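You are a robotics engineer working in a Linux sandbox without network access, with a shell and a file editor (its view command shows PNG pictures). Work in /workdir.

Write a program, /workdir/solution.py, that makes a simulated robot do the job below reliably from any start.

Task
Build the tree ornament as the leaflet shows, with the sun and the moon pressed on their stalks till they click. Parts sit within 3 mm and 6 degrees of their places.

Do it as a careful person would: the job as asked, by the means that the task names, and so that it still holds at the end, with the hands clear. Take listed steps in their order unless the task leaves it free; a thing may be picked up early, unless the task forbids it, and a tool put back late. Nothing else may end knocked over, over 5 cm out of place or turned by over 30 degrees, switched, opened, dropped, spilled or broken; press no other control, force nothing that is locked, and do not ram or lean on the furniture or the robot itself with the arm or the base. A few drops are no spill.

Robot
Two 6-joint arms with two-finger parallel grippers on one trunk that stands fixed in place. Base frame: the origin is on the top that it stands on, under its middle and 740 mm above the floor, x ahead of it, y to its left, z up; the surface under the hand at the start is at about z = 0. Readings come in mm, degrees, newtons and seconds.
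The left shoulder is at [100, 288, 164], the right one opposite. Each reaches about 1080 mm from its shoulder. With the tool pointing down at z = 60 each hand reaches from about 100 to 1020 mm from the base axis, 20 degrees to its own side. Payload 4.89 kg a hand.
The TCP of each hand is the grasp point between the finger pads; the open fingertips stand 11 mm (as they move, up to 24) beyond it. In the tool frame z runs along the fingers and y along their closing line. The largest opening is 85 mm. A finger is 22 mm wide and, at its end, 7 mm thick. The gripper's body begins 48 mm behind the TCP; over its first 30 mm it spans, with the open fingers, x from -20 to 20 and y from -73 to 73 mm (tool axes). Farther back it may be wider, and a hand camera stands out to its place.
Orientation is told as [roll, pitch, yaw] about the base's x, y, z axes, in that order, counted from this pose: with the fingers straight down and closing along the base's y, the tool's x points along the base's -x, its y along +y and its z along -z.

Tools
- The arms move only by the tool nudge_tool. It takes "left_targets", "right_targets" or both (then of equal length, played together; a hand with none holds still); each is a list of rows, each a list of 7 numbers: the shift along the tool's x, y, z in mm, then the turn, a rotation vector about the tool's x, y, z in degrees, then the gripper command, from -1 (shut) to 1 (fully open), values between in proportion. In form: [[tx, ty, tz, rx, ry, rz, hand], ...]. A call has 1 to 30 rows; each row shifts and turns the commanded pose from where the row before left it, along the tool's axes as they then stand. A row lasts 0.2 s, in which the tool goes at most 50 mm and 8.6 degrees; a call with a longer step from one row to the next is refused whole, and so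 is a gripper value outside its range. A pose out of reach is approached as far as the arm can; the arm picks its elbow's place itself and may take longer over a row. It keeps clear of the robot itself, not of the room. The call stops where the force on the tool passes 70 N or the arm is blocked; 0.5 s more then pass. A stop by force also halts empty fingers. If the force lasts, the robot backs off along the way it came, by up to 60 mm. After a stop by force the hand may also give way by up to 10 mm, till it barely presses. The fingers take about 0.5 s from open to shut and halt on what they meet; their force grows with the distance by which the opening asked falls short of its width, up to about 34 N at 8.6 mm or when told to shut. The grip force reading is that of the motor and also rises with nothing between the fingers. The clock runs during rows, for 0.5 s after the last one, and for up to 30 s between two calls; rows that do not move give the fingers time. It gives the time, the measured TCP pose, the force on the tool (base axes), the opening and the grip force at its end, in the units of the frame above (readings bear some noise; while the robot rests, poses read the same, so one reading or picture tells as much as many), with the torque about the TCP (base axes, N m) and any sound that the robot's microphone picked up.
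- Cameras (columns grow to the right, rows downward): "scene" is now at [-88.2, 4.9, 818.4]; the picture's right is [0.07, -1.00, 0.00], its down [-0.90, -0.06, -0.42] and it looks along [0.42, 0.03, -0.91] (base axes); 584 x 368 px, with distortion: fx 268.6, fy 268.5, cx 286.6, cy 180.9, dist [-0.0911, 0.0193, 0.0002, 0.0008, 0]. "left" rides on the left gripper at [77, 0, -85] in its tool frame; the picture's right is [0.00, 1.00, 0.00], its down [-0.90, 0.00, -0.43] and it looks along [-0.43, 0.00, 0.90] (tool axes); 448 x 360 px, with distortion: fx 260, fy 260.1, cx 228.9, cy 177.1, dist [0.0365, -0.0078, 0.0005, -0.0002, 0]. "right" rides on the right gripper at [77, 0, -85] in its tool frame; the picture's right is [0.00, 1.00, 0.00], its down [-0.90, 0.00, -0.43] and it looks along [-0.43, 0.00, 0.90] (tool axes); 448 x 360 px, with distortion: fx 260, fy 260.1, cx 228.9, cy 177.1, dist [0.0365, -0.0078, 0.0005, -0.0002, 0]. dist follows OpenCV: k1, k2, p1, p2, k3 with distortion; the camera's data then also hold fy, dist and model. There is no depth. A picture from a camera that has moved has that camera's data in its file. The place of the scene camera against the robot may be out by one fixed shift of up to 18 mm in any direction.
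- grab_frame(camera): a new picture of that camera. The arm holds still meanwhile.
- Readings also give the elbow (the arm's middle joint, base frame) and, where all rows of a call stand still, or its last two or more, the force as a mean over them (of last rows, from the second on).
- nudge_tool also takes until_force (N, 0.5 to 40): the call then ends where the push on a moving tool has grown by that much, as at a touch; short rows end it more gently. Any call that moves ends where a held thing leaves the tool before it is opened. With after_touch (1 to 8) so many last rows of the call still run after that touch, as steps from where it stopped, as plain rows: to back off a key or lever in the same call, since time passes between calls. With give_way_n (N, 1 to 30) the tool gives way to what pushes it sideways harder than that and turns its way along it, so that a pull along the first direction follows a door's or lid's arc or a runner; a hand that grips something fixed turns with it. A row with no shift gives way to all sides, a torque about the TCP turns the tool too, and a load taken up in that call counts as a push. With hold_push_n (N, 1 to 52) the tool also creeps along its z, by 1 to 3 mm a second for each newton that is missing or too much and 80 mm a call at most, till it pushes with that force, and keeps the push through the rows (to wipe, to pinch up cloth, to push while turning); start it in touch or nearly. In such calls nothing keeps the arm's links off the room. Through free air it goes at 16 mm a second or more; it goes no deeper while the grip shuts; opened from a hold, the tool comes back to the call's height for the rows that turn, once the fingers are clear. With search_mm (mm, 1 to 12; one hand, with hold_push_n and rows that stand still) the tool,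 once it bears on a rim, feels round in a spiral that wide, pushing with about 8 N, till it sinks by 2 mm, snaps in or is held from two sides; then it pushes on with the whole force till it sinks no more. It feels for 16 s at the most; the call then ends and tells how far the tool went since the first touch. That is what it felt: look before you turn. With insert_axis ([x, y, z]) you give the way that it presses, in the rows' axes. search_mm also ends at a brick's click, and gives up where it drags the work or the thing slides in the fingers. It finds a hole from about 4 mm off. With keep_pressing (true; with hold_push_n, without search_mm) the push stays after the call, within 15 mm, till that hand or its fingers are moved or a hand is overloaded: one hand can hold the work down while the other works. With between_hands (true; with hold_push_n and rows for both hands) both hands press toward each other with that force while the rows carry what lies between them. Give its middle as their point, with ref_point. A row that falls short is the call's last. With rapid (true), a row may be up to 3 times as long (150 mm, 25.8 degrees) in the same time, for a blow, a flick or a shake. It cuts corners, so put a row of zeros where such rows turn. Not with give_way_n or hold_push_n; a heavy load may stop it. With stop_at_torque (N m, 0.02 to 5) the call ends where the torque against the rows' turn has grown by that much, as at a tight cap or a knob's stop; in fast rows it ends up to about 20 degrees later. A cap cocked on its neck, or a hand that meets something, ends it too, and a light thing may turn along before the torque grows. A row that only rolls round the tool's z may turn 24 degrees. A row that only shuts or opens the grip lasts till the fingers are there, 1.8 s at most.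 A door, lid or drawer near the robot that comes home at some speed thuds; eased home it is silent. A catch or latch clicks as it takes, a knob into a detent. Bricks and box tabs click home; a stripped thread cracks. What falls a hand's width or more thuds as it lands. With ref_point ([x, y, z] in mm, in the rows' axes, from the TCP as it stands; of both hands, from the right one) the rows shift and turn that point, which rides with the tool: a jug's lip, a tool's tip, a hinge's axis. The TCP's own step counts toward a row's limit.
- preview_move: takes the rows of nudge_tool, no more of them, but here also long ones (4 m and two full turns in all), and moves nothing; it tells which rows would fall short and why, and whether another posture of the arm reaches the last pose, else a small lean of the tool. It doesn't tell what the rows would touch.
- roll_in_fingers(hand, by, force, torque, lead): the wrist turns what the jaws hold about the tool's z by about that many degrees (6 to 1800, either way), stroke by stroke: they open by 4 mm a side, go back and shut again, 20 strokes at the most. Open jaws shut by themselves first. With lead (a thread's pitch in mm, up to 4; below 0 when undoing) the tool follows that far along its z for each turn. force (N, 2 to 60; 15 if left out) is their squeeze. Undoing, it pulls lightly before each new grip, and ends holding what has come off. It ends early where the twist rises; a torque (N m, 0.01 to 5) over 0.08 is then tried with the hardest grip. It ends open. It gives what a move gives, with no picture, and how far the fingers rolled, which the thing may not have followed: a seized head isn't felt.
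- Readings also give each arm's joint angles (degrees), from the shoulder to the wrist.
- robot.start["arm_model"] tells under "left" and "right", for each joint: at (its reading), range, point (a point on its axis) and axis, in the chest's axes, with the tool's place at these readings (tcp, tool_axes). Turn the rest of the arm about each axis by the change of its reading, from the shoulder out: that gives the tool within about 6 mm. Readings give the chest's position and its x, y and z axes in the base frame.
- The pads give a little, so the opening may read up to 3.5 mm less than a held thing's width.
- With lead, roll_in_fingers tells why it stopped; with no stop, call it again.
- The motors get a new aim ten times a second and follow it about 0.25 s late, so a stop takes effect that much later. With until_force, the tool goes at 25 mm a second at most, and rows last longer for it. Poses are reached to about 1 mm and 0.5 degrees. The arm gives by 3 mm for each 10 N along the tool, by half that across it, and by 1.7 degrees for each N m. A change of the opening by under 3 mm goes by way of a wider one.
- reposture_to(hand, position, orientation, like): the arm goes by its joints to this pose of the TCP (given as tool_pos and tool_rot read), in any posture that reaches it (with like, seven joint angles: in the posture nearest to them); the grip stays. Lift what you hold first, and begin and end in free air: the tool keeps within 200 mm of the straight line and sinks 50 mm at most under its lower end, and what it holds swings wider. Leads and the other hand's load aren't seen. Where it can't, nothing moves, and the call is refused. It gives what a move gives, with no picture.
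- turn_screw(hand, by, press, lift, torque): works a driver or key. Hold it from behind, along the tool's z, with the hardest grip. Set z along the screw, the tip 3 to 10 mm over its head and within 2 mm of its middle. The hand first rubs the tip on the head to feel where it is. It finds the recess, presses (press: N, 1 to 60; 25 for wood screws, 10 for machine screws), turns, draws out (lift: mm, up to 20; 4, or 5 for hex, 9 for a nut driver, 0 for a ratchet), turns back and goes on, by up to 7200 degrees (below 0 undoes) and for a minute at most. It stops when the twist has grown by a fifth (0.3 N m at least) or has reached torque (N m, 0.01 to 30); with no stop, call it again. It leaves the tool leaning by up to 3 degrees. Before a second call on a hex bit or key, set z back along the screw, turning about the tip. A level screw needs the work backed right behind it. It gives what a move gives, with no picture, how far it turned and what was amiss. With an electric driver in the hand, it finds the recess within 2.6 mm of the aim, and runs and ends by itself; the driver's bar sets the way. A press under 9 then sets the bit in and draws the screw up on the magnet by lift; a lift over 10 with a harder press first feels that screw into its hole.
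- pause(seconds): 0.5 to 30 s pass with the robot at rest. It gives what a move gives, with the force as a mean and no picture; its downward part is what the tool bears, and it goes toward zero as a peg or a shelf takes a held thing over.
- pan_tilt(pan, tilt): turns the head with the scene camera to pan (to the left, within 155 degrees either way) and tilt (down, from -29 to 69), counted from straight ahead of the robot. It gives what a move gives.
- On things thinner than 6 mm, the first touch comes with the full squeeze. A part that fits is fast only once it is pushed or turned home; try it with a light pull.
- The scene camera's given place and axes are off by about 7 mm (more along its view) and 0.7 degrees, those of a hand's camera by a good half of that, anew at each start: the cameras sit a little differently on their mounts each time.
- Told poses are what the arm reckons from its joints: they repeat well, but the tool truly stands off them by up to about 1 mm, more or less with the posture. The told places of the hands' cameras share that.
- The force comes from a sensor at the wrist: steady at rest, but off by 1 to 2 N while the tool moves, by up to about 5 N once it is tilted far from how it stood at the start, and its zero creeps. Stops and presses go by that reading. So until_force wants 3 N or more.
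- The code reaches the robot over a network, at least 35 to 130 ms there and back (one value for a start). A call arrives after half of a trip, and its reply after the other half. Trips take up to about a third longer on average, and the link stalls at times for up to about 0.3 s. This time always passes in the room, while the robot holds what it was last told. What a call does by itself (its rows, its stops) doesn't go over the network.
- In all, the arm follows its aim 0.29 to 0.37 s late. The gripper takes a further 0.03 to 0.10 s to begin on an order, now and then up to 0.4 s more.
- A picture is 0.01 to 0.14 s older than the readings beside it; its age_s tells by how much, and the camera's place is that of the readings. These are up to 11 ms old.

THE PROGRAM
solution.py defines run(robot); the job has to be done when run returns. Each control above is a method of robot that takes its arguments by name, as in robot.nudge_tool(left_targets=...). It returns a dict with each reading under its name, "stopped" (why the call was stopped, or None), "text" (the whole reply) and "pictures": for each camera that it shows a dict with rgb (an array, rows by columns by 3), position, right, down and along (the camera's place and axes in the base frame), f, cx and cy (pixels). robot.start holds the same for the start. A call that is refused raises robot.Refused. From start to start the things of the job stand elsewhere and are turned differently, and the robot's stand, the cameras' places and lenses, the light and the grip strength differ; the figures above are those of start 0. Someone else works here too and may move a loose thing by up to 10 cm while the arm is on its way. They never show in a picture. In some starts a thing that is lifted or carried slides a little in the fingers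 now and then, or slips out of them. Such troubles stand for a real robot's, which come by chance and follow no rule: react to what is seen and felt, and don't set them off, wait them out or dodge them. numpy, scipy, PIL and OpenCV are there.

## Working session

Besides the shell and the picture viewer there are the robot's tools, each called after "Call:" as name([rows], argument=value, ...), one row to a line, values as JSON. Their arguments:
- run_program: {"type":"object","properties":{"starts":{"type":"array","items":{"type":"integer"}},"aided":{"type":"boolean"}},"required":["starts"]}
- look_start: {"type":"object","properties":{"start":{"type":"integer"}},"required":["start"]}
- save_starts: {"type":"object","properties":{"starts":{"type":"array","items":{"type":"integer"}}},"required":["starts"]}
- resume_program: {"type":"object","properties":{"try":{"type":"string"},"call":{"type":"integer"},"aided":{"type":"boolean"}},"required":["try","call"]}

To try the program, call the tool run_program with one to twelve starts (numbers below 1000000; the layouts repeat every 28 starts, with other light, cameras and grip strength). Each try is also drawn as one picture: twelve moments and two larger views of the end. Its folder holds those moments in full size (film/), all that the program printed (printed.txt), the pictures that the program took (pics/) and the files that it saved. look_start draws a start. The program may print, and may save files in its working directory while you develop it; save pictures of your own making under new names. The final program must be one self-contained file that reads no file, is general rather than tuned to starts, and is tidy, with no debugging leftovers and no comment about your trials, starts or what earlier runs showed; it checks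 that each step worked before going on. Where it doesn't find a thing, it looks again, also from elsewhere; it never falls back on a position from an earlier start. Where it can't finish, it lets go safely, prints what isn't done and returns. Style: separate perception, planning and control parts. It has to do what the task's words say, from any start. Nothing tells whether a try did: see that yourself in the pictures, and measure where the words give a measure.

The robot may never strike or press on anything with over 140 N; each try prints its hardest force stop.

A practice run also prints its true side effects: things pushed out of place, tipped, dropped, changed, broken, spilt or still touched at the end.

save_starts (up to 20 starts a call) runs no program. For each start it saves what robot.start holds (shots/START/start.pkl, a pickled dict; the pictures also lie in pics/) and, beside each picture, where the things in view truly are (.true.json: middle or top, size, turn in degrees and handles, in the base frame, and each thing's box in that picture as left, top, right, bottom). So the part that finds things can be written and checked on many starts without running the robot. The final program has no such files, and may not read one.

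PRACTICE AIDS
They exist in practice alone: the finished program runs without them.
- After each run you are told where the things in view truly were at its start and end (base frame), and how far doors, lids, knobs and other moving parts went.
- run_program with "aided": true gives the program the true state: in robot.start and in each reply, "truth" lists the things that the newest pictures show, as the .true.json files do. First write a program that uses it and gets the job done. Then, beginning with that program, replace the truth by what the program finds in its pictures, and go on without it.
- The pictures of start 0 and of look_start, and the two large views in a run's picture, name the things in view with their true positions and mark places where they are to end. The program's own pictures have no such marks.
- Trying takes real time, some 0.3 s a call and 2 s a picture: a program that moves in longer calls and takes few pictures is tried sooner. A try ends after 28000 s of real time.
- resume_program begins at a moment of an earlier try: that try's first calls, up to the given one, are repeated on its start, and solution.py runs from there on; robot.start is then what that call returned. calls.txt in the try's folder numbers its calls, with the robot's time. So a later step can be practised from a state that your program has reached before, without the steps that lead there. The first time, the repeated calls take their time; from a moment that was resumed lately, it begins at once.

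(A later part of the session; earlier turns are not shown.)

Call:
run_program(starts=[121,128,130,136,139,146], aided=true)

```text
start 121: the program ran to its end; ended at 1058 s after 443 calls; force stops 0; side effects: none; picture: runs/036_start121/film.png
truly, at the start (base frame, mm): tall wooden tree half middle [335.0, 230.0, 66.0], turned -90.0 degrees; green resin tree half middle [335.0, -190.0, 72.0], turned -90.0 degrees; short wooden tree half middle [145.0, 230.0, 53.0], turned -90.0 degrees; teal resin tree half middle [145.0, -190.0, 54.0], turned -90.0 degrees; tall wooden tree half middle [240.0, 230.0, 66.0], turned -90.0 degrees; green resin tree half middle [240.0, -190.0, 72.0], turned -90.0 degrees; long walnut stalk middle [195.0, -275.0, 86.0], turned -90.0 degrees; short walnut stalk middle [195.0, 315.0, 66.0], turned -90.0 degrees; orange sun ball middle [99.0, 144.0, 31.0], turned -8.0 degrees; white moon ball middle [376.0, -259.0, 27.0], turned 20.0 degrees; ornament leaflet middle [524.0, 12.0, 133.0], turned -89.0 degrees; red t-shirt middle [518.0, 427.0, 31.0], its own corners (two of the hem, then the upper outer ends) [[595.0, 434.0, 1.0], [523.0, 424.0, 1.0], [467.0, 528.0, 1.0], [572.0, 352.0, 1.0]], the middle of its top edge [433.0, 451.0, 5.0], 20% lying open; blue ornament base middle [237.0, 20.0, 28.0], turned -90.0 degrees; ornament parts board middle [235.0, 20.0, 15.0], turned -90.0 degrees
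truly, at the end (base frame, mm): tall wooden tree half middle [215.0, 116.0, 77.0], turned -91.0 degrees; green resin tree half middle [214.0, -73.0, 98.0], turned -1.0 degrees; short wooden tree half middle [207.0, 22.0, 64.0], turned -90.0 degrees; teal resin tree half middle [236.0, 41.0, 43.0], turned 64.0 degrees; tall wooden tree half middle [214.0, -73.0, 77.0], turned -91.0 degrees; green resin tree half middle [215.0, 117.0, 98.0], turned -1.0 degrees; long walnut stalk middle [275.0, 69.0, 97.0], turned -31.0 degrees; short walnut stalk middle [274.0, -27.0, 77.0], turned -151.0 degrees; orange sun ball middle [275.0, 69.0, 178.0], turned 6.0 degrees; white moon ball middle [274.0, -27.0, 133.0], turned 65.0 degrees; red t-shirt middle [518.0, 427.0, 31.0], its own corners (two of the hem, then the upper outer ends) [[595.0, 434.0, 1.0], [523.0, 424.0, 1.0], [467.0, 528.0, 1.0], [572.0, 352.0, 1.0]], the middle of its top edge [433.0, 451.0, 5.0], 20% lying open
Trying again: no hand can get at the teal resin half.
Trying again: no hand can get at the teal resin half.
Trying again: no hand can get at the teal resin half.
Trying again: no hand can get at the teal resin half.
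Trying again: no hand can get at the teal resin half.
Trying again: no hand can get at the teal resin half.
Trying again: no hand can get at the teal resin half.
Trying again: no hand can get at the teal resin half.
FAILED the teal resin half could not be seated
Trying again: no hand can get at the left resin half.

start 128: the program ran to its end; ended at 1022 s after 455 calls; force stops 0; side effects: none; picture: runs/036_start128/film.png
truly, at the start (base frame, mm): tall wooden tree half middle [335.0, 180.0, 66.0], turned -90.0 degrees; green resin tree half middle [335.0, -240.0, 72.0], turned -90.0 degrees; short wooden tree half middle [145.0, 180.0, 53.0], turned -90.0 degrees; teal resin tree half middle [145.0, -240.0, 54.0], turned -90.0 degrees; tall wooden tree half middle [240.0, 180.0, 66.0], turned -90.0 degrees; green resin tree half middle [240.0, -240.0, 72.0], turned -90.0 degrees; long walnut stalk middle [195.0, -325.0, 86.0], turned -90.0 degrees; short walnut stalk middle [195.0, 265.0, 66.0], turned -90.0 degrees; orange sun ball middle [101.0, -12.0, 31.0], turned 139.0 degrees; white moon ball middle [91.0, 164.0, 27.0], turned -148.0 degrees; ornament leaflet middle [521.0, -6.0, 133.0], turned -88.0 degrees; red t-shirt middle [518.0, 377.0, 31.0], its own corners (two of the hem, then the upper outer ends) [[595.0, 384.0, 1.0], [523.0, 374.0, 1.0], [467.0, 478.0, 1.0], [572.0, 302.0, 1.0]], the middle of its top edge [433.0, 401.0, 5.0], 20% lying open; blue ornament base middle [237.0, -30.0, 28.0], turned -90.0 degrees; ornament parts board middle [235.0, -30.0, 15.0], turned -90.0 degrees
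truly, at the end (base frame, mm): tall wooden tree half middle [218.0, 65.0, 77.0], turned -90.0 degrees; green resin tree half middle [216.0, -125.0, 98.0], turned 0.0 degrees; short wooden tree half middle [209.0, -30.0, 64.0], turned -90.0 degrees; teal resin tree half middle [263.0, -31.0, 43.0], turned -87.0 degrees; tall wooden tree half middle [216.0, -125.0, 77.0], turned -90.0 degrees; green resin tree half middle [218.0, 65.0, 98.0], turned 0.0 degrees; long walnut stalk middle [277.0, 18.0, 97.0], turned -30.0 degrees; short walnut stalk middle [277.0, -78.0, 77.0], turned -120.0 degrees; orange sun ball middle [277.0, 18.0, 178.0], turned 123.0 degrees; white moon ball middle [277.0, -78.0, 133.0], turned -151.0 degrees; red t-shirt middle [518.0, 377.0, 31.0], its own corners (two of the hem, then the upper outer ends) [[595.0, 384.0, 1.0], [523.0, 374.0, 1.0], [467.0, 478.0, 1.0], [572.0, 302.0, 1.0]], the middle of its top edge [433.0, 401.0, 5.0], 20% lying open
Trying again: the fingers did not shut on the moon.
Trying again: no hand can get at the teal resin half.
Trying again: no hand can get at the teal resin half.
Trying again: no hand can get at the teal resin half.
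Trying again: no hand can get at the teal resin half.
Trying again: no hand can get at the teal resin half.
Trying again: no hand can get at the teal resin half.
Trying again: there is no clear way for the arm.
Trying again: there is no clear way for the arm.
FAILED the teal resin half could not be seated

start 130: the program ran to its end; ended at 2326 s after 1148 calls; force stops 1, the hardest at 93 N; side effects: none; picture: runs/036_start130/film.png
truly, at the start (base frame, mm): tall wooden tree half middle [385.0, 230.0, 66.0], turned -90.0 degrees; green resin tree half middle [385.0, -190.0, 72.0], turned -90.0 degrees; short wooden tree half middle [195.0, 230.0, 53.0], turned -90.0 degrees; teal resin tree half middle [195.0, -190.0, 54.0], turned -90.0 degrees; tall wooden tree half middle [290.0, 230.0, 66.0], turned -90.0 degrees; green resin tree half middle [290.0, -190.0, 72.0], turned -90.0 degrees; long walnut stalk middle [245.0, -275.0, 86.0], turned -90.0 degrees; short walnut stalk middle [245.0, 315.0, 66.0], turned -90.0 degrees; orange sun ball middle [402.0, 59.0, 31.0], turned -60.0 degrees; white moon ball middle [101.0, 189.0, 13.0], turned -38.0 degrees; ornament leaflet middle [563.0, 54.0, 133.0], turned -85.0 degrees; red t-shirt middle [568.0, 427.0, 31.0], its own corners (two of the hem, then the upper outer ends) [[645.0, 434.0, 1.0], [573.0, 424.0, 1.0], [517.0, 528.0, 1.0], [622.0, 352.0, 1.0]], the middle of its top edge [483.0, 451.0, 5.0], 20% lying open; blue ornament base middle [287.0, 20.0, 28.0], turned -90.0 degrees; ornament parts board middle [285.0, 20.0, 15.0], turned -90.0 degrees
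truly, at the end (base frame, mm): tall wooden tree half middle [353.0, 102.0, 77.0], turned -105.0 degrees; green resin tree half middle [385.0, -190.0, 72.0], turned 90.0 degrees; short wooden tree half middle [321.0, 12.0, 64.0], turned -105.0 degrees; teal resin tree half middle [342.0, -104.0, 43.0], turned -46.0 degrees; tall wooden tree half middle [277.0, 83.0, 46.0], turned 104.0 degrees; green resin tree half middle [347.0, -22.0, 43.0], turned -29.0 degrees; long walnut stalk middle [398.0, 41.0, 97.0], turned -48.0 degrees; short walnut stalk middle [374.0, -52.0, 77.0], turned -143.0 degrees; orange sun ball middle [398.0, 41.0, 178.0], turned -91.0 degrees; white moon ball middle [374.0, -52.0, 133.0], turned -30.0 degrees; red t-shirt middle [568.0, 427.0, 31.0], its own corners (two of the hem, then the upper outer ends) [[645.0, 434.0, 1.0], [573.0, 424.0, 1.0], [517.0, 528.0, 1.0], [622.0, 352.0, 1.0]], the middle of its top edge [483.0, 451.0, 5.0], 20% lying open; ornament leaflet middle [563.0, 54.0, 133.0], turned -85.0 degrees
Trying again: no hand can get at the teal resin half.
Trying again: no hand can get at the teal resin half.
Trying again: no hand can get at the teal resin half.
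Trying again: no hand can get at the teal resin half.
Trying again: no hand can get at the teal resin half.
Trying again: no hand can get at the teal resin half.
Trying again: no hand can get at the teal resin half.
Trying again: no hand can get at the teal resin half.
FAILED the teal resin half could not be seated
Trying again: no hand can get at the left resin half.
Trying again: no hand can get at the left resin half.
Trying again: no hand can get at the left resin half.
Trying again: the left arm was stopped on its way.
Trying again: the fingers met something on their way to the left resin half.
Trying again: the fingers met something on their way to the left resin half.
Trying again: the fingers met something on their way to the left resin half.
Trying again: the fingers met something on their way to the left resin half.
FAILED the left resin half could not be seated
Trying again: the ornament base is not where it was expected.
Trying again: the ornament base was not found.
Trying again: the ornament base was not found.
Trying again: the ornament base is not where it was expected.
Trying again: the ornament base was not found.
Trying again: the ornament base is not where it was expected.
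Trying again: the ornament base is not where it was expected.
Trying again: the ornament base was not found.
FAILED the right resin half could not be seated
Trying again: the ornament base was not found.
Trying again: the ornament base was not found.
Trying again: the ornament base is not where it was expected.
Trying again: the ornament base was not found.
Trying again: the ornament base is not where it was expected.
Trying again: the ornament base is not where it was expected.
Trying again: the ornament base is not where it was expected.
Trying again: the ornament base is not where it was expected.
FAILED the moon could not be seated
Trying again: the long stalk was leaning.

start 136: the program ran to its end; ended at 1078 s after 457 calls; force stops 0; side effects: none; picture: runs/036_start136/film.png
truly, at the start (base frame, mm): tall wooden tree half middle [435.0, 180.0, 66.0], turned -90.0 degrees; green resin tree half middle [435.0, -240.0, 72.0], turned -90.0 degrees; short wooden tree half middle [245.0, 180.0, 53.0], turned -90.0 degrees; teal resin tree half middle [245.0, -240.0, 54.0], turned -90.0 degrees; tall wooden tree half middle [340.0, 180.0, 66.0], turned -90.0 degrees; green resin tree half middle [340.0, -240.0, 72.0], turned -90.0 degrees; long walnut stalk middle [295.0, -325.0, 86.0], turned -90.0 degrees; short walnut stalk middle [295.0, 265.0, 66.0], turned -90.0 degrees; orange sun ball middle [152.0, -223.0, 17.0], turned 23.0 degrees; white moon ball middle [246.0, -350.0, 27.0], turned -87.0 degrees; ornament leaflet middle [619.0, -20.0, 133.0], turned -94.0 degrees; red t-shirt middle [618.0, 377.0, 31.0], its own corners (two of the hem, then the upper outer ends) [[695.0, 384.0, 1.0], [623.0, 374.0, 1.0], [567.0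, 478.0, 1.0], [672.0, 302.0, 1.0]], the middle of its top edge [533.0, 401.0, 5.0], 20% lying open; blue ornament base middle [337.0, -30.0, 28.0], turned -90.0 degrees; ornament parts board middle [335.0, -30.0, 15.0], turned -90.0 degrees
truly, at the end (base frame, mm): tall wooden tree half middle [318.0, 65.0, 77.0], turned -90.0 degrees; green resin tree half middle [317.0, -125.0, 98.0], turned 0.0 degrees; short wooden tree half middle [309.0, -30.0, 64.0], turned -90.0 degrees; teal resin tree half middle [351.0, -6.0, 43.0], turned -101.0 degrees; tall wooden tree half middle [317.0, -125.0, 77.0], turned -90.0 degrees; green resin tree half middle [318.0, 66.0, 98.0], turned -180.0 degrees; long walnut stalk middle [377.0, 18.0, 97.0], turned -32.0 degrees; short walnut stalk middle [377.0, -78.0, 77.0], turned -119.0 degrees; orange sun ball middle [377.0, 18.0, 178.0], turned 38.0 degrees; white moon ball middle [377.0, -78.0, 133.0], turned -42.0 degrees; red t-shirt middle [618.0, 377.0, 31.0], its own corners (two of the hem, then the upper outer ends) [[695.0, 384.0, 1.0], [623.0, 374.0, 1.0], [567.0, 478.0, 1.0], [672.0, 302.0, 1.0]], the middle of its top edge [533.0, 401.0, 5.0], 20% lying open
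Trying again: no hand can get at the teal resin half.
Trying again: no hand can get at the teal resin half.
Trying again: no hand can get at the teal resin half.
Trying again: no hand can get at the teal resin half.
Trying again: no hand can get at the teal resin half.
Trying again: no hand can get at the teal resin half.
Trying again: no hand can get at the teal resin half.
Trying again: no hand can get at the teal resin half.
FAILED the teal resin half could not be seated
Trying again: the right hand cannot take over the left resin half.

start 139: the program ran to its end; ended at 1037 s after 475 calls; force stops 0; side effects: none; picture: runs/036_start139/film.png
truly, at the start (base frame, mm): tall wooden tree half middle [385.0, 180.0, 66.0], turned -90.0 degrees; green resin tree half middle [385.0, -240.0, 72.0], turned -90.0 degrees; short wooden tree half middle [195.0, 180.0, 53.0], turned -90.0 degrees; teal resin tree half middle [195.0, -240.0, 54.0], turned -90.0 degrees; tall wooden tree half middle [290.0, 180.0, 66.0], turned -90.0 degrees; green resin tree half middle [290.0, -240.0, 72.0], turned -90.0 degrees; long walnut stalk middle [245.0, -325.0, 86.0], turned -90.0 degrees; short walnut stalk middle [245.0, 265.0, 66.0], turned -90.0 degrees; orange sun ball middle [199.0, 251.0, 31.0], turned 84.0 degrees; white moon ball middle [111.0, 221.0, 13.0], turned -106.0 degrees; ornament leaflet middle [568.0, -59.0, 133.0], turned -91.0 degrees; red t-shirt middle [568.0, 377.0, 31.0], its own corners (two of the hem, then the upper outer ends) [[645.0, 384.0, 1.0], [573.0, 374.0, 1.0], [517.0, 478.0, 1.0], [622.0, 302.0, 1.0]], the middle of its top edge [483.0, 401.0, 5.0], 20% lying open; blue ornament base middle [287.0, -30.0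, 28.0], turned -90.0 degrees; ornament parts board middle [285.0, -30.0, 15.0], turned -90.0 degrees
truly, at the end (base frame, mm): tall wooden tree half middle [267.0, 65.0, 77.0], turned -90.0 degrees; green resin tree half middle [268.0, -125.0, 98.0], turned 0.0 degrees; short wooden tree half middle [259.0, -30.0, 64.0], turned -90.0 degrees; teal resin tree half middle [259.0, -30.0, 80.0], turned 0.0 degrees; tall wooden tree half middle [268.0, -125.0, 77.0], turned -90.0 degrees; green resin tree half middle [267.0, 65.0, 98.0], turned 0.0 degrees; long walnut stalk middle [327.0, 18.0, 97.0], turned -30.0 degrees; short walnut stalk middle [327.0, -78.0, 77.0], turned -120.0 degrees; orange sun ball middle [327.0, 18.0, 178.0], turned 68.0 degrees; white moon ball middle [327.0, -78.0, 133.0], turned -107.0 degrees; red t-shirt middle [568.0, 377.0, 31.0], its own corners (two of the hem, then the upper outer ends) [[645.0, 384.0, 1.0], [573.0, 374.0, 1.0], [517.0, 478.0, 1.0], [622.0, 302.0, 1.0]], the middle of its top edge [483.0, 401.0, 5.0], 20% lying open; ornament leaflet middle [568.0, -59.0, 133.0], turned -91.0 degrees
Trying again: no hand can get at the teal resin half.
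Trying again: no hand can get at the teal resin half.
Trying again: no hand can get at the teal resin half.
Trying again: the right hand cannot take over the teal resin half.
Trying again: the right hand cannot take over the left resin half.

start 146: the program ran to its end; ended at 1472 s after 639 calls; force stops 0; side effects: none; picture: runs/036_start146/film.png
truly, at the start (base frame, mm): tall wooden tree half middle [385.0, 180.0, 66.0], turned -90.0 degrees; green resin tree half middle [385.0, -240.0, 72.0], turned -90.0 degrees; short wooden tree half middle [195.0, 180.0, 53.0], turned -90.0 degrees; teal resin tree half middle [195.0, -240.0, 54.0], turned -90.0 degrees; tall wooden tree half middle [290.0, 180.0, 66.0], turned -90.0 degrees; green resin tree half middle [290.0, -240.0, 72.0], turned -90.0 degrees; long walnut stalk middle [245.0, -325.0, 86.0], turned -90.0 degrees; short walnut stalk middle [245.0, 265.0, 66.0], turned -90.0 degrees; orange sun ball middle [83.0, 77.0, 17.0], turned 95.0 degrees; white moon ball middle [404.0, 87.0, 27.0], turned 18.0 degrees; ornament leaflet middle [554.0, -65.0, 133.0], turned -87.0 degrees; red t-shirt middle [568.0, 377.0, 31.0], its own corners (two of the hem, then the upper outer ends) [[645.0, 384.0, 1.0], [573.0, 374.0, 1.0], [517.0, 478.0, 1.0], [622.0, 302.0, 1.0]], the middle of its top edge [483.0, 401.0, 5.0], 20% lying open; blue ornament base middle [287.0, -30.0, 28.0], turned -90.0 degrees; ornament parts board middle [285.0, -30.0, 15.0], turned -90.0 degrees
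truly, at the end (base frame, mm): tall wooden tree half middle [266.0, 65.0, 77.0], turned -90.0 degrees; green resin tree half middle [267.0, -125.0, 98.0], turned 0.0 degrees; short wooden tree half middle [258.0, -30.0, 64.0], turned -90.0 degrees; teal resin tree half middle [258.0, -30.0, 80.0], turned 0.0 degrees; tall wooden tree half middle [267.0, -125.0, 77.0], turned -90.0 degrees; green resin tree half middle [266.0, 64.0, 98.0], turned -180.0 degrees; long walnut stalk middle [327.0, 18.0, 97.0], turned -31.0 degrees; short walnut stalk middle [327.0, -78.0, 77.0], turned -119.0 degrees; orange sun ball middle [327.0, 18.0, 178.0], turned 77.0 degrees; white moon ball middle [327.0, -78.0, 133.0], turned -11.0 degrees; red t-shirt middle [568.0, 377.0, 31.0], its own corners (two of the hem, then the upper outer ends) [[645.0, 384.0, 1.0], [573.0, 374.0, 1.0], [517.0, 478.0, 1.0], [622.0, 302.0, 1.0]], the middle of its top edge [483.0, 401.0, 5.0], 20% lying open; ornament leaflet middle [554.0, -65.0, 133.0], turned -87.0 degrees
Trying again: no hand can get at the teal resin half.
Trying again: no hand can get at the teal resin half.
Trying again: no hand can get at the teal resin half.
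Trying again: no hand can get at the teal resin half.
Trying again: no hand can get at the teal resin half.
Trying again: no hand can get at the teal resin half.
Trying again: the right hand cannot take over the teal resin half.
Trying again: no hand can get at the left resin half.
Trying again: no hand can get at the left resin half.
Trying again: no hand can get at the left resin half.
```

```bash
cd /workdir && cp solution_final_b.py solution.py && wc -l src/*.py solution_final_b.py && diff -r src src_v28
```

```text
   176 src/a_geometry.py
   391 src/b_kit.py
   108 src/c_body.py
   269 src/d_perception.py
   249 src/e_planning.py
   151 src/f_control.py
   420 src/g_job.py
  1695 solution_final_b.py
  3459 total
diff -r src/b_kit.py src_v28/b_kit.py
274,276d273
<     def lies_flat(self):
<         return not isinstance(self.shape, Ball) and np.ptp(apply(self.pose, self.shape.patch)[:, 2]) < 45
< 
346c343
<         seat = self.base.pose @ part.seat
---
>         seat = self.seat(part)
349c346
<             return part.clicked and norm(offset) < 4.5
---
>             return part.clicked and norm(offset) < 5
376,381c373,378
<     def resting_places(self, part):
<         """Where a long part can be left: in its holder, or else flat or aslant just over a spare strip."""
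<         yield self.holder(part)
<         strips = self.board.pose @ shift(self.SPARE_STRIPS)[:, None] @ turn(Z, (90, 270))
<         for slant in (0, 45):
<             yield strips @ shift((-part.shape.middle[2], 0, 15)) @ turn(Y, -slant) @ part.shape.lying
---
>     def resting_places(self, part, lying):
>         """Where a long part can be left: standing in its holder, or lying just over a spare strip."""
>         if not lying:
>             return self.holder(part)
>         strips = shift(self.SPARE_STRIPS)[:, None] @ turn(Z, (90, 270))
>         return raised(self.board.pose @ strips @ part.shape.lying @ shift(-part.shape.middle), 15)
diff -r src/e_planning.py src_v28/e_planning.py
10d9
< PUSHES = 64.0, 32.0                             # how far a hemmed-in part may be pushed at a time
154,185d152
< 
<     def _ways_out(self, shape, pose):
<         """Level ways for a fallen part, each a row of shifts; the freest, to the most open place, first."""
<         ways = shift(np.linspace(0, np.vstack([reach * bearing(ALL_ROUND, 90) for reach in PUSHES]), 9, axis=1))
<         swept = apply(ways @ raised(pose, 4), shape.spheres[:, :3])
<         snags = np.sum(gap_to(self.solids, swept, shape.spheres[:, 3]) < 0, axis=1)
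<         openness = gap_to(self.solids, swept[:, -1, :, None] + 70 * Z, 0).mean(axis=1)
<         return ways[np.argsort(3 * snags - openness + unit(place(ways[:, -1])) @ self.bias / 2)]
< 
<     def push(self, shape, pose):
<         """A tool pose with the shut fingertips behind a fallen part and a shift toward the open, or None."""
<         fingers, rim = gripper_spheres(0), border(apply(pose, shape.patch), 14)[0]
<         outward = unit((rim - apply(pose, [shape.middle])) * (1, 1, 0))
<         spots = np.vstack([rim + clearance * outward for clearance in (12, 20)])
<         tools, leans = self._facing(fingertip(0) * Z, Z, spots, -Z, leaning(range(0, 360, 20), range(-30, 31, 15)))
<         tools = raised(tools, PAD * np.sin(np.radians(leans))[:, None])
<         beside = gap_to([solid.at(pose) for solid in shape.solids], apply(tools, fingers[:, :3]), fingers[:, 3])
<         tools = self._passing(tools[beside > WORK_GAP], shift(np.outer((0, HOVER / 2, HOVER), Z)), fingers)
<         inward = (apply(pose, [shape.middle]) - place(tools @ shift(fingertip(0) * Z))) * (1, 1, 0)
<         for way in self._ways_out(shape, pose):
<             askew = angle_between(inward, place(way[-1])) + tilt(tools) / 3
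<             behind = tools[np.argsort(askew)[:np.sum(askew < 40)]]
<             for tool in self._passing(behind, [*way, raised(way[-1], HOVER)], fingers):
<                 return tool, way[-1]
<         return None
< 
<     def _passing(self, tools, shifts, carried):
<         """The tool poses that have room after each of the shifts."""
<         for step in shifts:
<             joints, allowed = self.kinematics.inverse(step @ tools)
<             tools = tools[self.room(joints, carried) * allowed > TOUCH_GAP]
<         return tools
diff -r src/g_job.py src_v28/g_job.py
203c203
<     ATTEMPTS = 18
---
>     ATTEMPTS = 12
245,246d244
<         if part.lies_flat():
<             self.push_out(part, (near, far))
249,262d246
<     def push_out(self, part, arms):
<         """Pushes a fallen part toward the open, with the first of the arms that can get behind it."""
<         for arm in arms:
<             push = self.rig.planner(arm, part, other_at=REST).push(part.shape, part.pose)
<             if push:
<                 tool, way = push
<                 self.rig.give_room(arm)
<                 arm.asked_opening = 0.0
<                 self.rig.travel(arm, raised(tool, HOVER))
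<                 if not arm.line(tool, 2, until_force=4) and not arm.line(way @ tool, 2, until_force=4):
<                     part.pose = way @ part.pose
<                 arm.line(raised(arm.pose, HOVER), 8)
<                 return
< 
323c307,308
<         """Lets a held part go where it can be taken again; a ball, with its flat nearer the table."""
---
>         """Lets a held part go: a ball on a spare spot with its flat nearer the table, to be taken
>         again; any other part in its holder, or lying if it is held crosswise."""
326c311
<             tool, margin = planner.set_down(part.shape, arm.grip, self.world.spare_spots()), 2
---
>             tool = planner.set_down(part.shape, arm.grip, self.world.spare_spots())
328,330c313,314
<             tools = (planner.placement(part.shape, arm.grip, arm.load_width, places)
<                      for places in self.world.resting_places(part))
<             tool, margin = next((tool for tool in tools if tool is not None), None), 15
---
>             places = self.world.resting_places(part, lying=arm.holds_crosswise())
>             tool = planner.placement(part.shape, arm.grip, arm.load_width, places)
334,348c318
<         arm.lower_and_release(HOLDER_HEIGHT + HOVER + margin)
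< 
<     def straighten(self, ball):
<         """Stands a stalk that leans in its hole upright, by the ball on it."""
<         arm, upright = self.rig.nearest_arm(place(ball.pose)), self.world.base.pose @ ball.seat
<         ball.pose = shift(place(ball.pose))
<         grasp = self.rig.planner(arm, ball, ball.stalk).grasp(ball.shape, ball.pose, upright, GRASP_GRADES[0])
<         if grasp:
<             arm.asked_opening = grasp.width + FINGER_ROOM
<             self.rig.travel(arm, drawn_back(grasp.tool, grasp.rise))
<             if not arm.line(grasp.tool, 4, until_force=8):
<                 arm.shut_on(ball, grasp)
<                 arm.line(shift(place(upright - ball.pose) * (1, 1, 0)) @ arm.pose, 2)
<                 arm.release()
<             arm.draw_back(grasp.rise)
---
>         arm.lower_and_release(HOLDER_HEIGHT + HOVER + (15 if arm.holds_crosswise() else 2))
376,378d345
<             if part.clicked:
<                 self.straighten(part)
<                 raise Setback(f"the {part.stalk.name} was leaning")
394d360
<         part.stands_in = None
412d377
<     balls = [part for part in world.parts if part.stalk]
414c379
<         for part in world.parts + balls:        # the balls are checked again, since a knock can tilt their stalks
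---
>         for part in world.parts:
```

```bash
cd /workdir && ls runs/036_start130 && grep -n "stopped on its way" runs/036_start130/log.txt; wc -l runs/036_start130/log.txt; cat runs/036_start130/printed.txt | tail -30
```

```text
calls.txt
film
film.png
log.txt
pics
printed.txt
rec.dat
solution.py
546:482 1180s PRINT Trying again: the left arm was stopped on its way.
1247 runs/036_start130/log.txt
Trying again: no hand can get at the teal resin half.
FAILED the teal resin half could not be seated
Trying again: no hand can get at the left resin half.
Trying again: no hand can get at the left resin half.
Trying again: no hand can get at the left resin half.
Trying again: the left arm was stopped on its way.
Trying again: the fingers met something on their way to the left resin half.
Trying again: the fingers met something on their way to the left resin half.
Trying again: the fingers met something on their way to the left resin half.
Trying again: the fingers met something on their way to the left resin half.
FAILED the left resin half could not be seated
Trying again: the ornament base is not where it was expected.
Trying again: the ornament base was not found.
Trying again: the ornament base was not found.
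Trying again: the ornament base is not where it was expected.
Trying again: the ornament base was not found.
Trying again: the ornament base is not where it was expected.
Trying again: the ornament base is not where it was expected.
Trying again: the ornament base was not found.
FAILED the right resin half could not be seated
Trying again: the ornament base was not found.
Trying again: the ornament base was not found.
Trying again: the ornament base is not where it was expected.
Trying again: the ornament base was not found.
Trying again: the ornament base is not where it was expected.
Trying again: the ornament base is not where it was expected.
Trying again: the ornament base is not where it was expected.
Trying again: the ornament base is not where it was expected.
FAILED the moon could not be seated
Trying again: the long stalk was leaning.
```

```bash
cd /workdir && cat src/g_job.py
```

```text
# ======================================================================================
# The job
# ======================================================================================

class Surveyor:
    """Takes the cameras where they are needed and keeps the world model true."""

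    def __init__(self, rig, world):
        self.rig, self.world = rig, world
        self.sure_of_kit = False

    def fit(self, thing, views, *slacks, guesses=(), mount_slack=FIXED):
        """A thing's pose as the views show it. A fit in a wider slack wins only if it is clearly better."""
        solids = self.world.solids(thing) + MAST
        best, needed = None, thing.shape.agreement
        for slack in slacks:
            fits = [fit_outline(views, thing.shape, guess, slack, solids, mount_slack)
                    for guess in guesses or [thing.pose]]
            pose, agreement = max(fits, key=lambda fit: fit[1])
            if agreement > needed:
                best, needed = pose, agreement + 0.1
        if best is None:
            raise Setback(f"the {thing.name} is not where it was expected")
        return best

    def refine(self, thing, views, *slacks, **options):
        self.world.move(thing, self.fit(thing, views, *slacks, **options))

    def overviews(self):
        """Views of the table: the scene camera's, then the hand cameras' from one place after another."""
        for arm in self.rig.arms:
            self.rig.park(arm)
        yield self.rig.view("scene")
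        for arm in self.rig.arms:
            for x, y, azimuth in ((200, 330, 0), (430, 300, 180), (400, 60, 180), (90, 130, 0)):
                point = np.array([x, -arm.kinematics.side * y, BASE_TOP + 5])
                self.rig.give_room(arm)
                with suppress(Setback):
                    yield self.rig.look(arm, point[None], bearing(azimuth, 20), 330)

    def survey(self):
        """Finds the kit and the leaflet, and calibrates the cameras on the kit."""
        world, self.sure_of_kit = self.world, False
        self.rig.robot.pan_tilt(pan=0, tilt=66)
        overviews = self.overviews()
        scene = next(overviews)
        self.spot_large(world.leaflet, scene)
        if not any(self.spot_large(world.base, view) for view in chain([scene], overviews)):
            raise Setback("the ornament base was not found")
        if world.board.pose is None:
            world.move(world.board, world.base.pose)
        for arm in self.rig.arms:
            self.calibrate(arm)
        self.refine(world.board, [scene], FIXED, mount_slack=SCENE_MOUNT)
        self.rig.mounts["scene"] = scene.mount
        self.spot_large(world.leaflet, scene)
        for part in world.parts:
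            if part.pose is None:
                part.pose = next(iter(self.sightings(part, scene)), None)
        self.sure_of_kit = True

    def spot_large(self, thing, view):
        """Takes a rough pose for the base or the leaflet from a view. Returns whether it shows there."""
        poses = spot(view, thing.shape, MAST)
        partly_hidden = any(part.stands_in is thing for part in self.world.parts)
        if poses and not (partly_hidden and norm(place(poses[0] - thing.pose)) < 10):
            self.world.move(thing, poses[0])
        return bool(poses)

    def calibrate(self, arm):
        """Fits a hand camera's mount, the base's pose and the board's to views from several sides."""
        base, side = self.world.base, arm.kinematics.side
        self.rig.give_room(arm)
        views = [self.rig.look(arm, apply(base.pose, [45 * Z]), bearing(180, 20), 290)]
        self.spot_large(base, views[0])
        views += [self.rig.look(arm, apply(base.pose, [45 * Z]), bearing(side * azimuth, slant), 230)
                  for azimuth, slant in ((-100, 50), (170, 40), (70, 25))]
        self.refine(base, views, SPOTTED, mount_slack=HAND_MOUNT)
        self.rig.mounts[arm.hand] = views[0].mount
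        self.refine(self.world.board, views, MEASURED, 5 * SPOTTED, guesses=[self.world.board.pose, base.pose])

    def check_base(self, arm):
        """Corrects the base's pose from where a hand now is. If it has moved, a new survey is due."""
        base, expected = self.world.base, self.world.base.pose
        self.sure_of_kit = False
        self.refine(base, [self.rig.view(arm.hand)], MEASURED)
        self.sure_of_kit = norm(place(base.pose - expected)[:2]) < 2.2

    def check_unmoved(self, arm, part):
        """Makes sure, as far as a hand's camera now sees it, that a part still lies where it did."""
        view, solids = self.rig.view(arm.hand), self.world.solids(part) + MAST
        in_sight = len(view.visible_outline(part.shape, part.pose, solids)[0]) > 30
        if in_sight and fit_outline([view], part.shape, part.pose, MEASURED, solids)[1] < 0.8 * part.shape.agreement:
            raise Setback(f"the {part.name} is no longer where it was")

    def look_round(self, arm, part, directions, count, spacing=0):
        """Close views of a part from up to so many of the directions, that many degrees apart."""
        points = apply(part.pose, part.shape.spheres[:, :3])
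        distance = 160 + norm(np.ptp(points, axis=0)) / 3
        return self.rig.look_round(arm, points, directions, distance, count, spacing, part)

    def measure(self, arm, part, *slacks, **options):
        """Looks closely at a part from several sides and corrects its pose."""
        if part.is_loose_ball():
            views = self.look_round(arm, part, bearing(ALL_ROUND, 56), 3, 70)
        else:
            views = self.look_round(arm, part, part.shape.sightlines(part.pose), 2, 50)
        self.refine_part(part, views, *slacks, **options)

    def refine_part(self, part, views, *slacks, **options):
        """Corrects a part's pose from views. Returns whether they show which way round it is."""
        if not isinstance(part.shape, Ball):
            self.refine(part, views, *slacks, **options)
            return True
        self.refine(part, views, *(slack * (1, 1, 1, 0, 0, 0) for slack in slacks), **options)
        socket = find_socket(views, part.shape, place(part.pose), self.world.solids(part))
        if socket is not None:
            part.pose = shift(place(part.pose)) @ turn_onto(-Z, socket)
        return socket is not None

    def sightings(self, ball, view):
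        """Poses in which a view seems to show a ball lying."""
        return spot(view, ball.shape, self.world.solids(ball) + MAST, self.world.surface)

    def visit(self, part):
        """Measures a part with the nearer hand; a loose ball first from above, since it may have moved."""
        arm = self.rig.nearest_arm(place(part.pose))
        self.rig.give_room(arm)
        if part.is_loose_ball():
            poses = self.sightings(part, self.rig.look(arm, place(part.pose)[None], Z, 230, part))
            if not poses:
                raise Setback(f"the {part.name} is not where it was expected")
            if norm(place(poses[0] - part.pose)) > 6:
                part.pose = poses[0]
            self.measure(arm, part, LYING)
        elif part.stands_in is self.world.board:
            self.measure(arm, part, STANDING, DISTURBED)
        else:
            not_on_its_head = [pose for pose in part.shape.lookalikes(part.pose) if z_axis(pose) @ Z > -0.8]
            self.measure(arm, part, DISTURBED, 2 * DISTURBED, guesses=not_on_its_head)

    def search_round(self, part, centre):
        """Poses near a place in which views from high up show a long part, the likeliest first."""
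        world, shape, arm = self.world, part.shape, self.rig.nearest_arm(centre)
        self.rig.give_room(arm)
        views = self.rig.look_round(arm, np.array([[*centre[:2], 50]]), bearing(ALL_ROUND, 35), 300, 4, 35, part)
        solids = world.solids(part) + MAST
        known = [solid for thing in (world.leaflet, *world.parts) if thing is not part for solid in thing.solids()]
        homes = [home for home in (world.holder(part), world.seat(part)) if norm((place(home) - centre)[:2]) < 120]
        guesses = [*homes, *locate(views, shape, centre, solids, known)]
        fits = [fit_outline(views, shape, guess, DISTURBED, solids) for guess in guesses]
        fits.sort(key=lambda fit: -fit[1])
        return [pose for pose, agreement in fits if agreement > 0.85 * shape.agreement]

    def whereabouts(self, part):
        """Poses that a part may have: the last known one, then what looks at the whole table suggest."""
        board = self.world.board
        if part.pose is not None:
            part.last_place = place(part.pose)
            yield part.pose
        if part.stands_in is board:
            self.survey()
            yield part.pose
        if isinstance(part.shape, Ball):
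            for view in self.overviews():
                yield from self.sightings(part, view)
            return
        part.pose = self.world.holder(part)     # the arms keep clear of it there, in case it fell back
        for centre in (part.last_place, *apply(board.pose, World.SEARCH_SPOTS)):
            with suppress(Setback):
                yield from self.search_round(part, centre)

    def find(self, part):
        """Measures a part where it was last seen, or else searches the table for it."""
        for pose in self.whereabouts(part):
            last_known = part.pose, part.clicked, part.stands_in
            if pose is not part.pose:
                part.pose, part.clicked, part.stands_in = pose, False, None
            with suppress(Setback):
                return self.visit(part)
            part.pose, part.clicked, part.stands_in = last_known
        self.sure_of_kit = False
        raise Setback(f"the {part.name} was not found")

    def inspect_grip(self, arm):
        """Shows a held part to the other hand's camera to learn how it sits in the fingers."""
        part, other = arm.load, self.rig.other(arm)
        tool, front = self.rig.planner(arm).display(part.shape, arm.grip, arm.carried())
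        self.rig.travel(arm, tool)
        slid = [shift(slide * z_axis(tool)) @ part.pose for slide in range(-4, 33, 4)]
        part.pose = slid[len(slid) // 3]
        views = self.look_round(other, part, front + np.outer((0.65, -0.65), tool[:3, 0]), 2)
        self.rig.give_room(arm)
        slack = DISTURBED if isinstance(part.shape, Ball) else DISPLAYED
        arm.sure_of_grip = self.refine_part(part, views, slack / 3, slack, 3 * slack, guesses=slid)
        seen = inv(arm.pose) @ part.pose
        under_a_pad = turn(X, 90)       # where a ball's socket is if it does not show
        arm.grip = shift(place(seen) * (1, 0, 1)) @ (attitude(seen) if arm.sure_of_grip else under_a_pad)


class Builder:
    """Takes each part to its seat and sees that it sits there."""
    ATTEMPTS = 18

    def __init__(self, robot):
        self.world = World()
        self.rig = Rig(robot, self.world)
        self.surveyor = Surveyor(self.rig, self.world)
        self.troubles = Setback, robot.Refused

    def take(self, arm, part, grasp):
        """Takes a part from above, from where it lies or stands or out of the other hand, and lifts it."""
        giver, tool = self.rig.other(arm), grasp.tool
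        arm.asked_opening = grasp.width + FINGER_ROOM
        self.rig.travel(arm, drawn_back(tool, grasp.rise + RUN_UP))
        if part.is_loose_ball():
            self.surveyor.check_unmoved(arm, part)
        try:
            if arm.line(drawn_back(tool, 12), 8, until_force=8) or arm.line(tool, 4, until_force=8):
                raise Setback(f"the fingers met something on their way to the {part.name}")
            if grasp.crosswise:
                arm.line(drawn_back(tool, -3), 1, until_force=4)        # down to what it lies on
            arm.shut_on(part, grasp)
            arm.sure_of_grip = self.world.stands_true(part) and not giver.load
            if giver.load:
                giver.release()
                giver.line(giver.pose @ BACK_OFF, 8)
        finally:
            arm.draw_back(grasp.rise)

    def pick(self, part):
        """Takes a part with the nearer arm, unless the farther one has a better grasp. Returns that arm."""
        shape, seat, near = part.shape, self.world.seat(part), self.rig.nearest_arm(place(part.pose))
        far = self.rig.other(near)
        for kinds, (arm, posture) in product(GRASP_GRADES, ((near, REST), (far, REST), (far, ALOFT))):
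            grasp = self.rig.planner(arm, part, other_at=posture).grasp(shape, part.pose, seat, kinds)
            if grasp:
                self.rig.give_room(arm, posture)
                if arm is not near:
                    planned_for = part.pose
                    self.surveyor.measure(arm, part, MEASURED)
                    grasp.tool = shift(place(part.pose - planned_for)) @ grasp.tool
                self.take(arm, part, grasp)
                return arm
        if part.lies_flat():
            self.push_out(part, (near, far))
        raise Setback(f"no hand can get at the {part.name}")

    def push_out(self, part, arms):
        """Pushes a fallen part toward the open, with the first of the arms that can get behind it."""
        for arm in arms:
            push = self.rig.planner(arm, part, other_at=REST).push(part.shape, part.pose)
            if push:
                tool, way = push
                self.rig.give_room(arm)
                arm.asked_opening = 0.0
                self.rig.travel(arm, raised(tool, HOVER))
                if not arm.line(tool, 2, until_force=4) and not arm.line(way @ tool, 2, until_force=4):
                    part.pose = way @ part.pose
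                arm.line(raised(arm.pose, HOVER), 8)
                return

    def hand_over(self, giver):
        """Passes a part that was taken crosswise to the other hand, upright. Returns that arm."""
        part, shape, taker = giver.load, giver.load.shape, self.rig.other(giver)

        def takeover(offer):
            planner = self.rig.planner(taker, part, other_at=giver.kinematics.inverse(offer)[0])
            return planner.grasp(shape, offer @ giver.grip, self.world.seat(part), GRASP_GRADES[0])

        offers = self.rig.planner(giver).offerings(giver.grip, giver.carried())
        offer, grasp = next(filter(takeover, offers), None), None
        if offer is not None:
            self.rig.travel(giver, offer)
            with suppress(Setback):
                self.surveyor.measure(taker, part, DISTURBED, 3 * DISTURBED, guesses=shape.lookalikes(part.pose))
                giver.grip = inv(giver.pose) @ part.pose
                grasp = takeover(giver.pose)
        if not grasp:
            self.rig.give_room(giver)
            self.set_down(giver)
            raise Setback(f"the {taker.hand} hand cannot take over the {part.name}")
        self.take(taker, part, grasp)
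        self.rig.give_room(taker)
        return taker

    def insert(self, arm, tool):
        """Lowers a held part into its seat by touch, and lets it go there."""
        part, shape = arm.load, arm.load.shape
        in_seat = inv(self.world.seat(part)) @ tool
        self.rig.travel(arm, raised(tool, shape.depth + HOVER))
        arm.line(raised(tool, shape.depth + HOVER), 4)
        self.surveyor.check_base(arm)
        tool = self.world.seat(part) @ in_seat
        arm.sure_of_grip = False
        try:
            self.push_home(arm, tool)
            arm.release()
            part.pose = self.world.seat(part)
        finally:
            arm.line(raised(tool, shape.depth + HOVER) if arm.load else drawn_back(arm.pose, 60), 10)

    @staticmethod
    def push_home(arm, tool):
        """Goes down to a tool pose till the held part bears in its seat; a ball, till it clicks."""
        part, shape = arm.load, arm.load.shape

        def stuck():
            return not part.clicked and place(arm.pose - tool)[2] > min(0.55 * shape.depth, 8)

        arm.line(raised(tool, shape.depth + 12), 4, until_force=6)
        touched = arm.line(raised(tool, -10), 3 if shape.depth < 20 else 4, until_force=6)
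        if stuck():
            arm.feel_for_hole(8)
        if stuck() or not (touched or part.clicked):
            raise Setback(f"the {part.name} did not go into its seat")
        if isinstance(shape, Ball) and not part.clicked:
            arm.line(raised(arm.pose, -8), 2, until_force=22)
            if not part.clicked:
                raise Setback(f"the {part.name} did not click")

    def set_down(self, arm):
        """Lets a held part go where it can be taken again; a ball, with its flat nearer the table."""
        part, planner = arm.load, self.rig.planner(arm)
        if isinstance(part.shape, Ball):
            tool, margin = planner.set_down(part.shape, arm.grip, self.world.spare_spots()), 2
        else:
            tools = (planner.placement(part.shape, arm.grip, arm.load_width, places)
                     for places in self.world.resting_places(part))
            tool, margin = next((tool for tool in tools if tool is not None), None), 15
        if tool is None:
            raise Setback(f"there is no place for the {part.name}")
        self.rig.travel(arm, drawn_back(tool, HOLDER_HEIGHT + HOVER))
        arm.lower_and_release(HOLDER_HEIGHT + HOVER + margin)

    def straighten(self, ball):
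        """Stands a stalk that leans in its hole upright, by the ball on it."""
        arm, upright = self.rig.nearest_arm(place(ball.pose)), self.world.base.pose @ ball.seat
        ball.pose = shift(place(ball.pose))
        grasp = self.rig.planner(arm, ball, ball.stalk).grasp(ball.shape, ball.pose, upright, GRASP_GRADES[0])
        if grasp:
            arm.asked_opening = grasp.width + FINGER_ROOM
            self.rig.travel(arm, drawn_back(grasp.tool, grasp.rise))
            if not arm.line(grasp.tool, 4, until_force=8):
                arm.shut_on(ball, grasp)
                arm.line(shift(place(upright - ball.pose) * (1, 1, 0)) @ arm.pose, 2)
                arm.release()
            arm.draw_back(grasp.rise)

    def deliver(self, arm):
        """Seats a held part and measures it there. One that cannot be seated as it is held is set down."""
        part = arm.load

        def placement():
            return self.rig.planner(arm).placement(part.shape, arm.grip, arm.load_width, self.world.seat(part))

        tool = placement()
        if tool is not None and not arm.sure_of_grip:
            self.surveyor.inspect_grip(arm)
            tool = placement()
        if tool is None:
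            self.set_down(arm)
            raise Setback(f"the {part.name} has to be taken another way")
        self.insert(arm, tool)
        self.surveyor.measure(arm, part, INSERTED)

    def attempt(self, part):
        """Takes a part, from wherever it is now, to its seat."""
        if not self.surveyor.sure_of_kit:
            self.surveyor.survey()
        arm = next((arm for arm in self.rig.arms if arm.load is part), None)
        if arm is None:
            self.surveyor.find(part)
            if self.world.sits(part):
                return
            if part.clicked:
                self.straighten(part)
                raise Setback(f"the {part.stalk.name} was leaning")
            arm = self.pick(part)
        self.deliver(self.hand_over(arm) if arm.holds_crosswise() else arm)
        if not self.world.sits(part):
            raise Setback(f"the {part.name} does not sit right")

    def mount(self, part):
        for count in range(self.ATTEMPTS):
            self.rig.bias = min(count, 2) * 5 * bearing(CHANCE.uniform(0, 360), 90)
            try:
                self.attempt(part)
            except self.troubles as trouble:
                print(f"Trying again: {trouble}.")
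            else:
                part.stands_in = self.world.base
                return
        part.stands_in = None
        raise Setback(f"the {part.name} could not be seated")

    def clear_hands(self):
        """Sets down whatever is still held and takes both arms out of the way."""
        for arm in sorted(self.rig.arms, key=lambda arm: arm.load is not None):
            with suppress(*self.troubles):
                if arm.load:
                    self.set_down(arm)
            with suppress(*self.troubles):
                if arm.load:
                    arm.lower_and_release(place(arm.pose)[2])
                self.rig.park(arm)


def run(robot):
    builder = Builder(robot)
    world = builder.world
    balls = [part for part in world.parts if part.stalk]
    try:
        for part in world.parts + balls:        # the balls are checked again, since a knock can tilt their stalks
            builder.mount(part)
    except Setback as setback:
        print(f"Giving up: {setback}.")
    builder.clear_hands()
    missing = [part.name for part in world.parts if part.stands_in is not world.base]
    print(f"Not done: {', '.join(missing)}." if missing else "The ornament is built.")
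```

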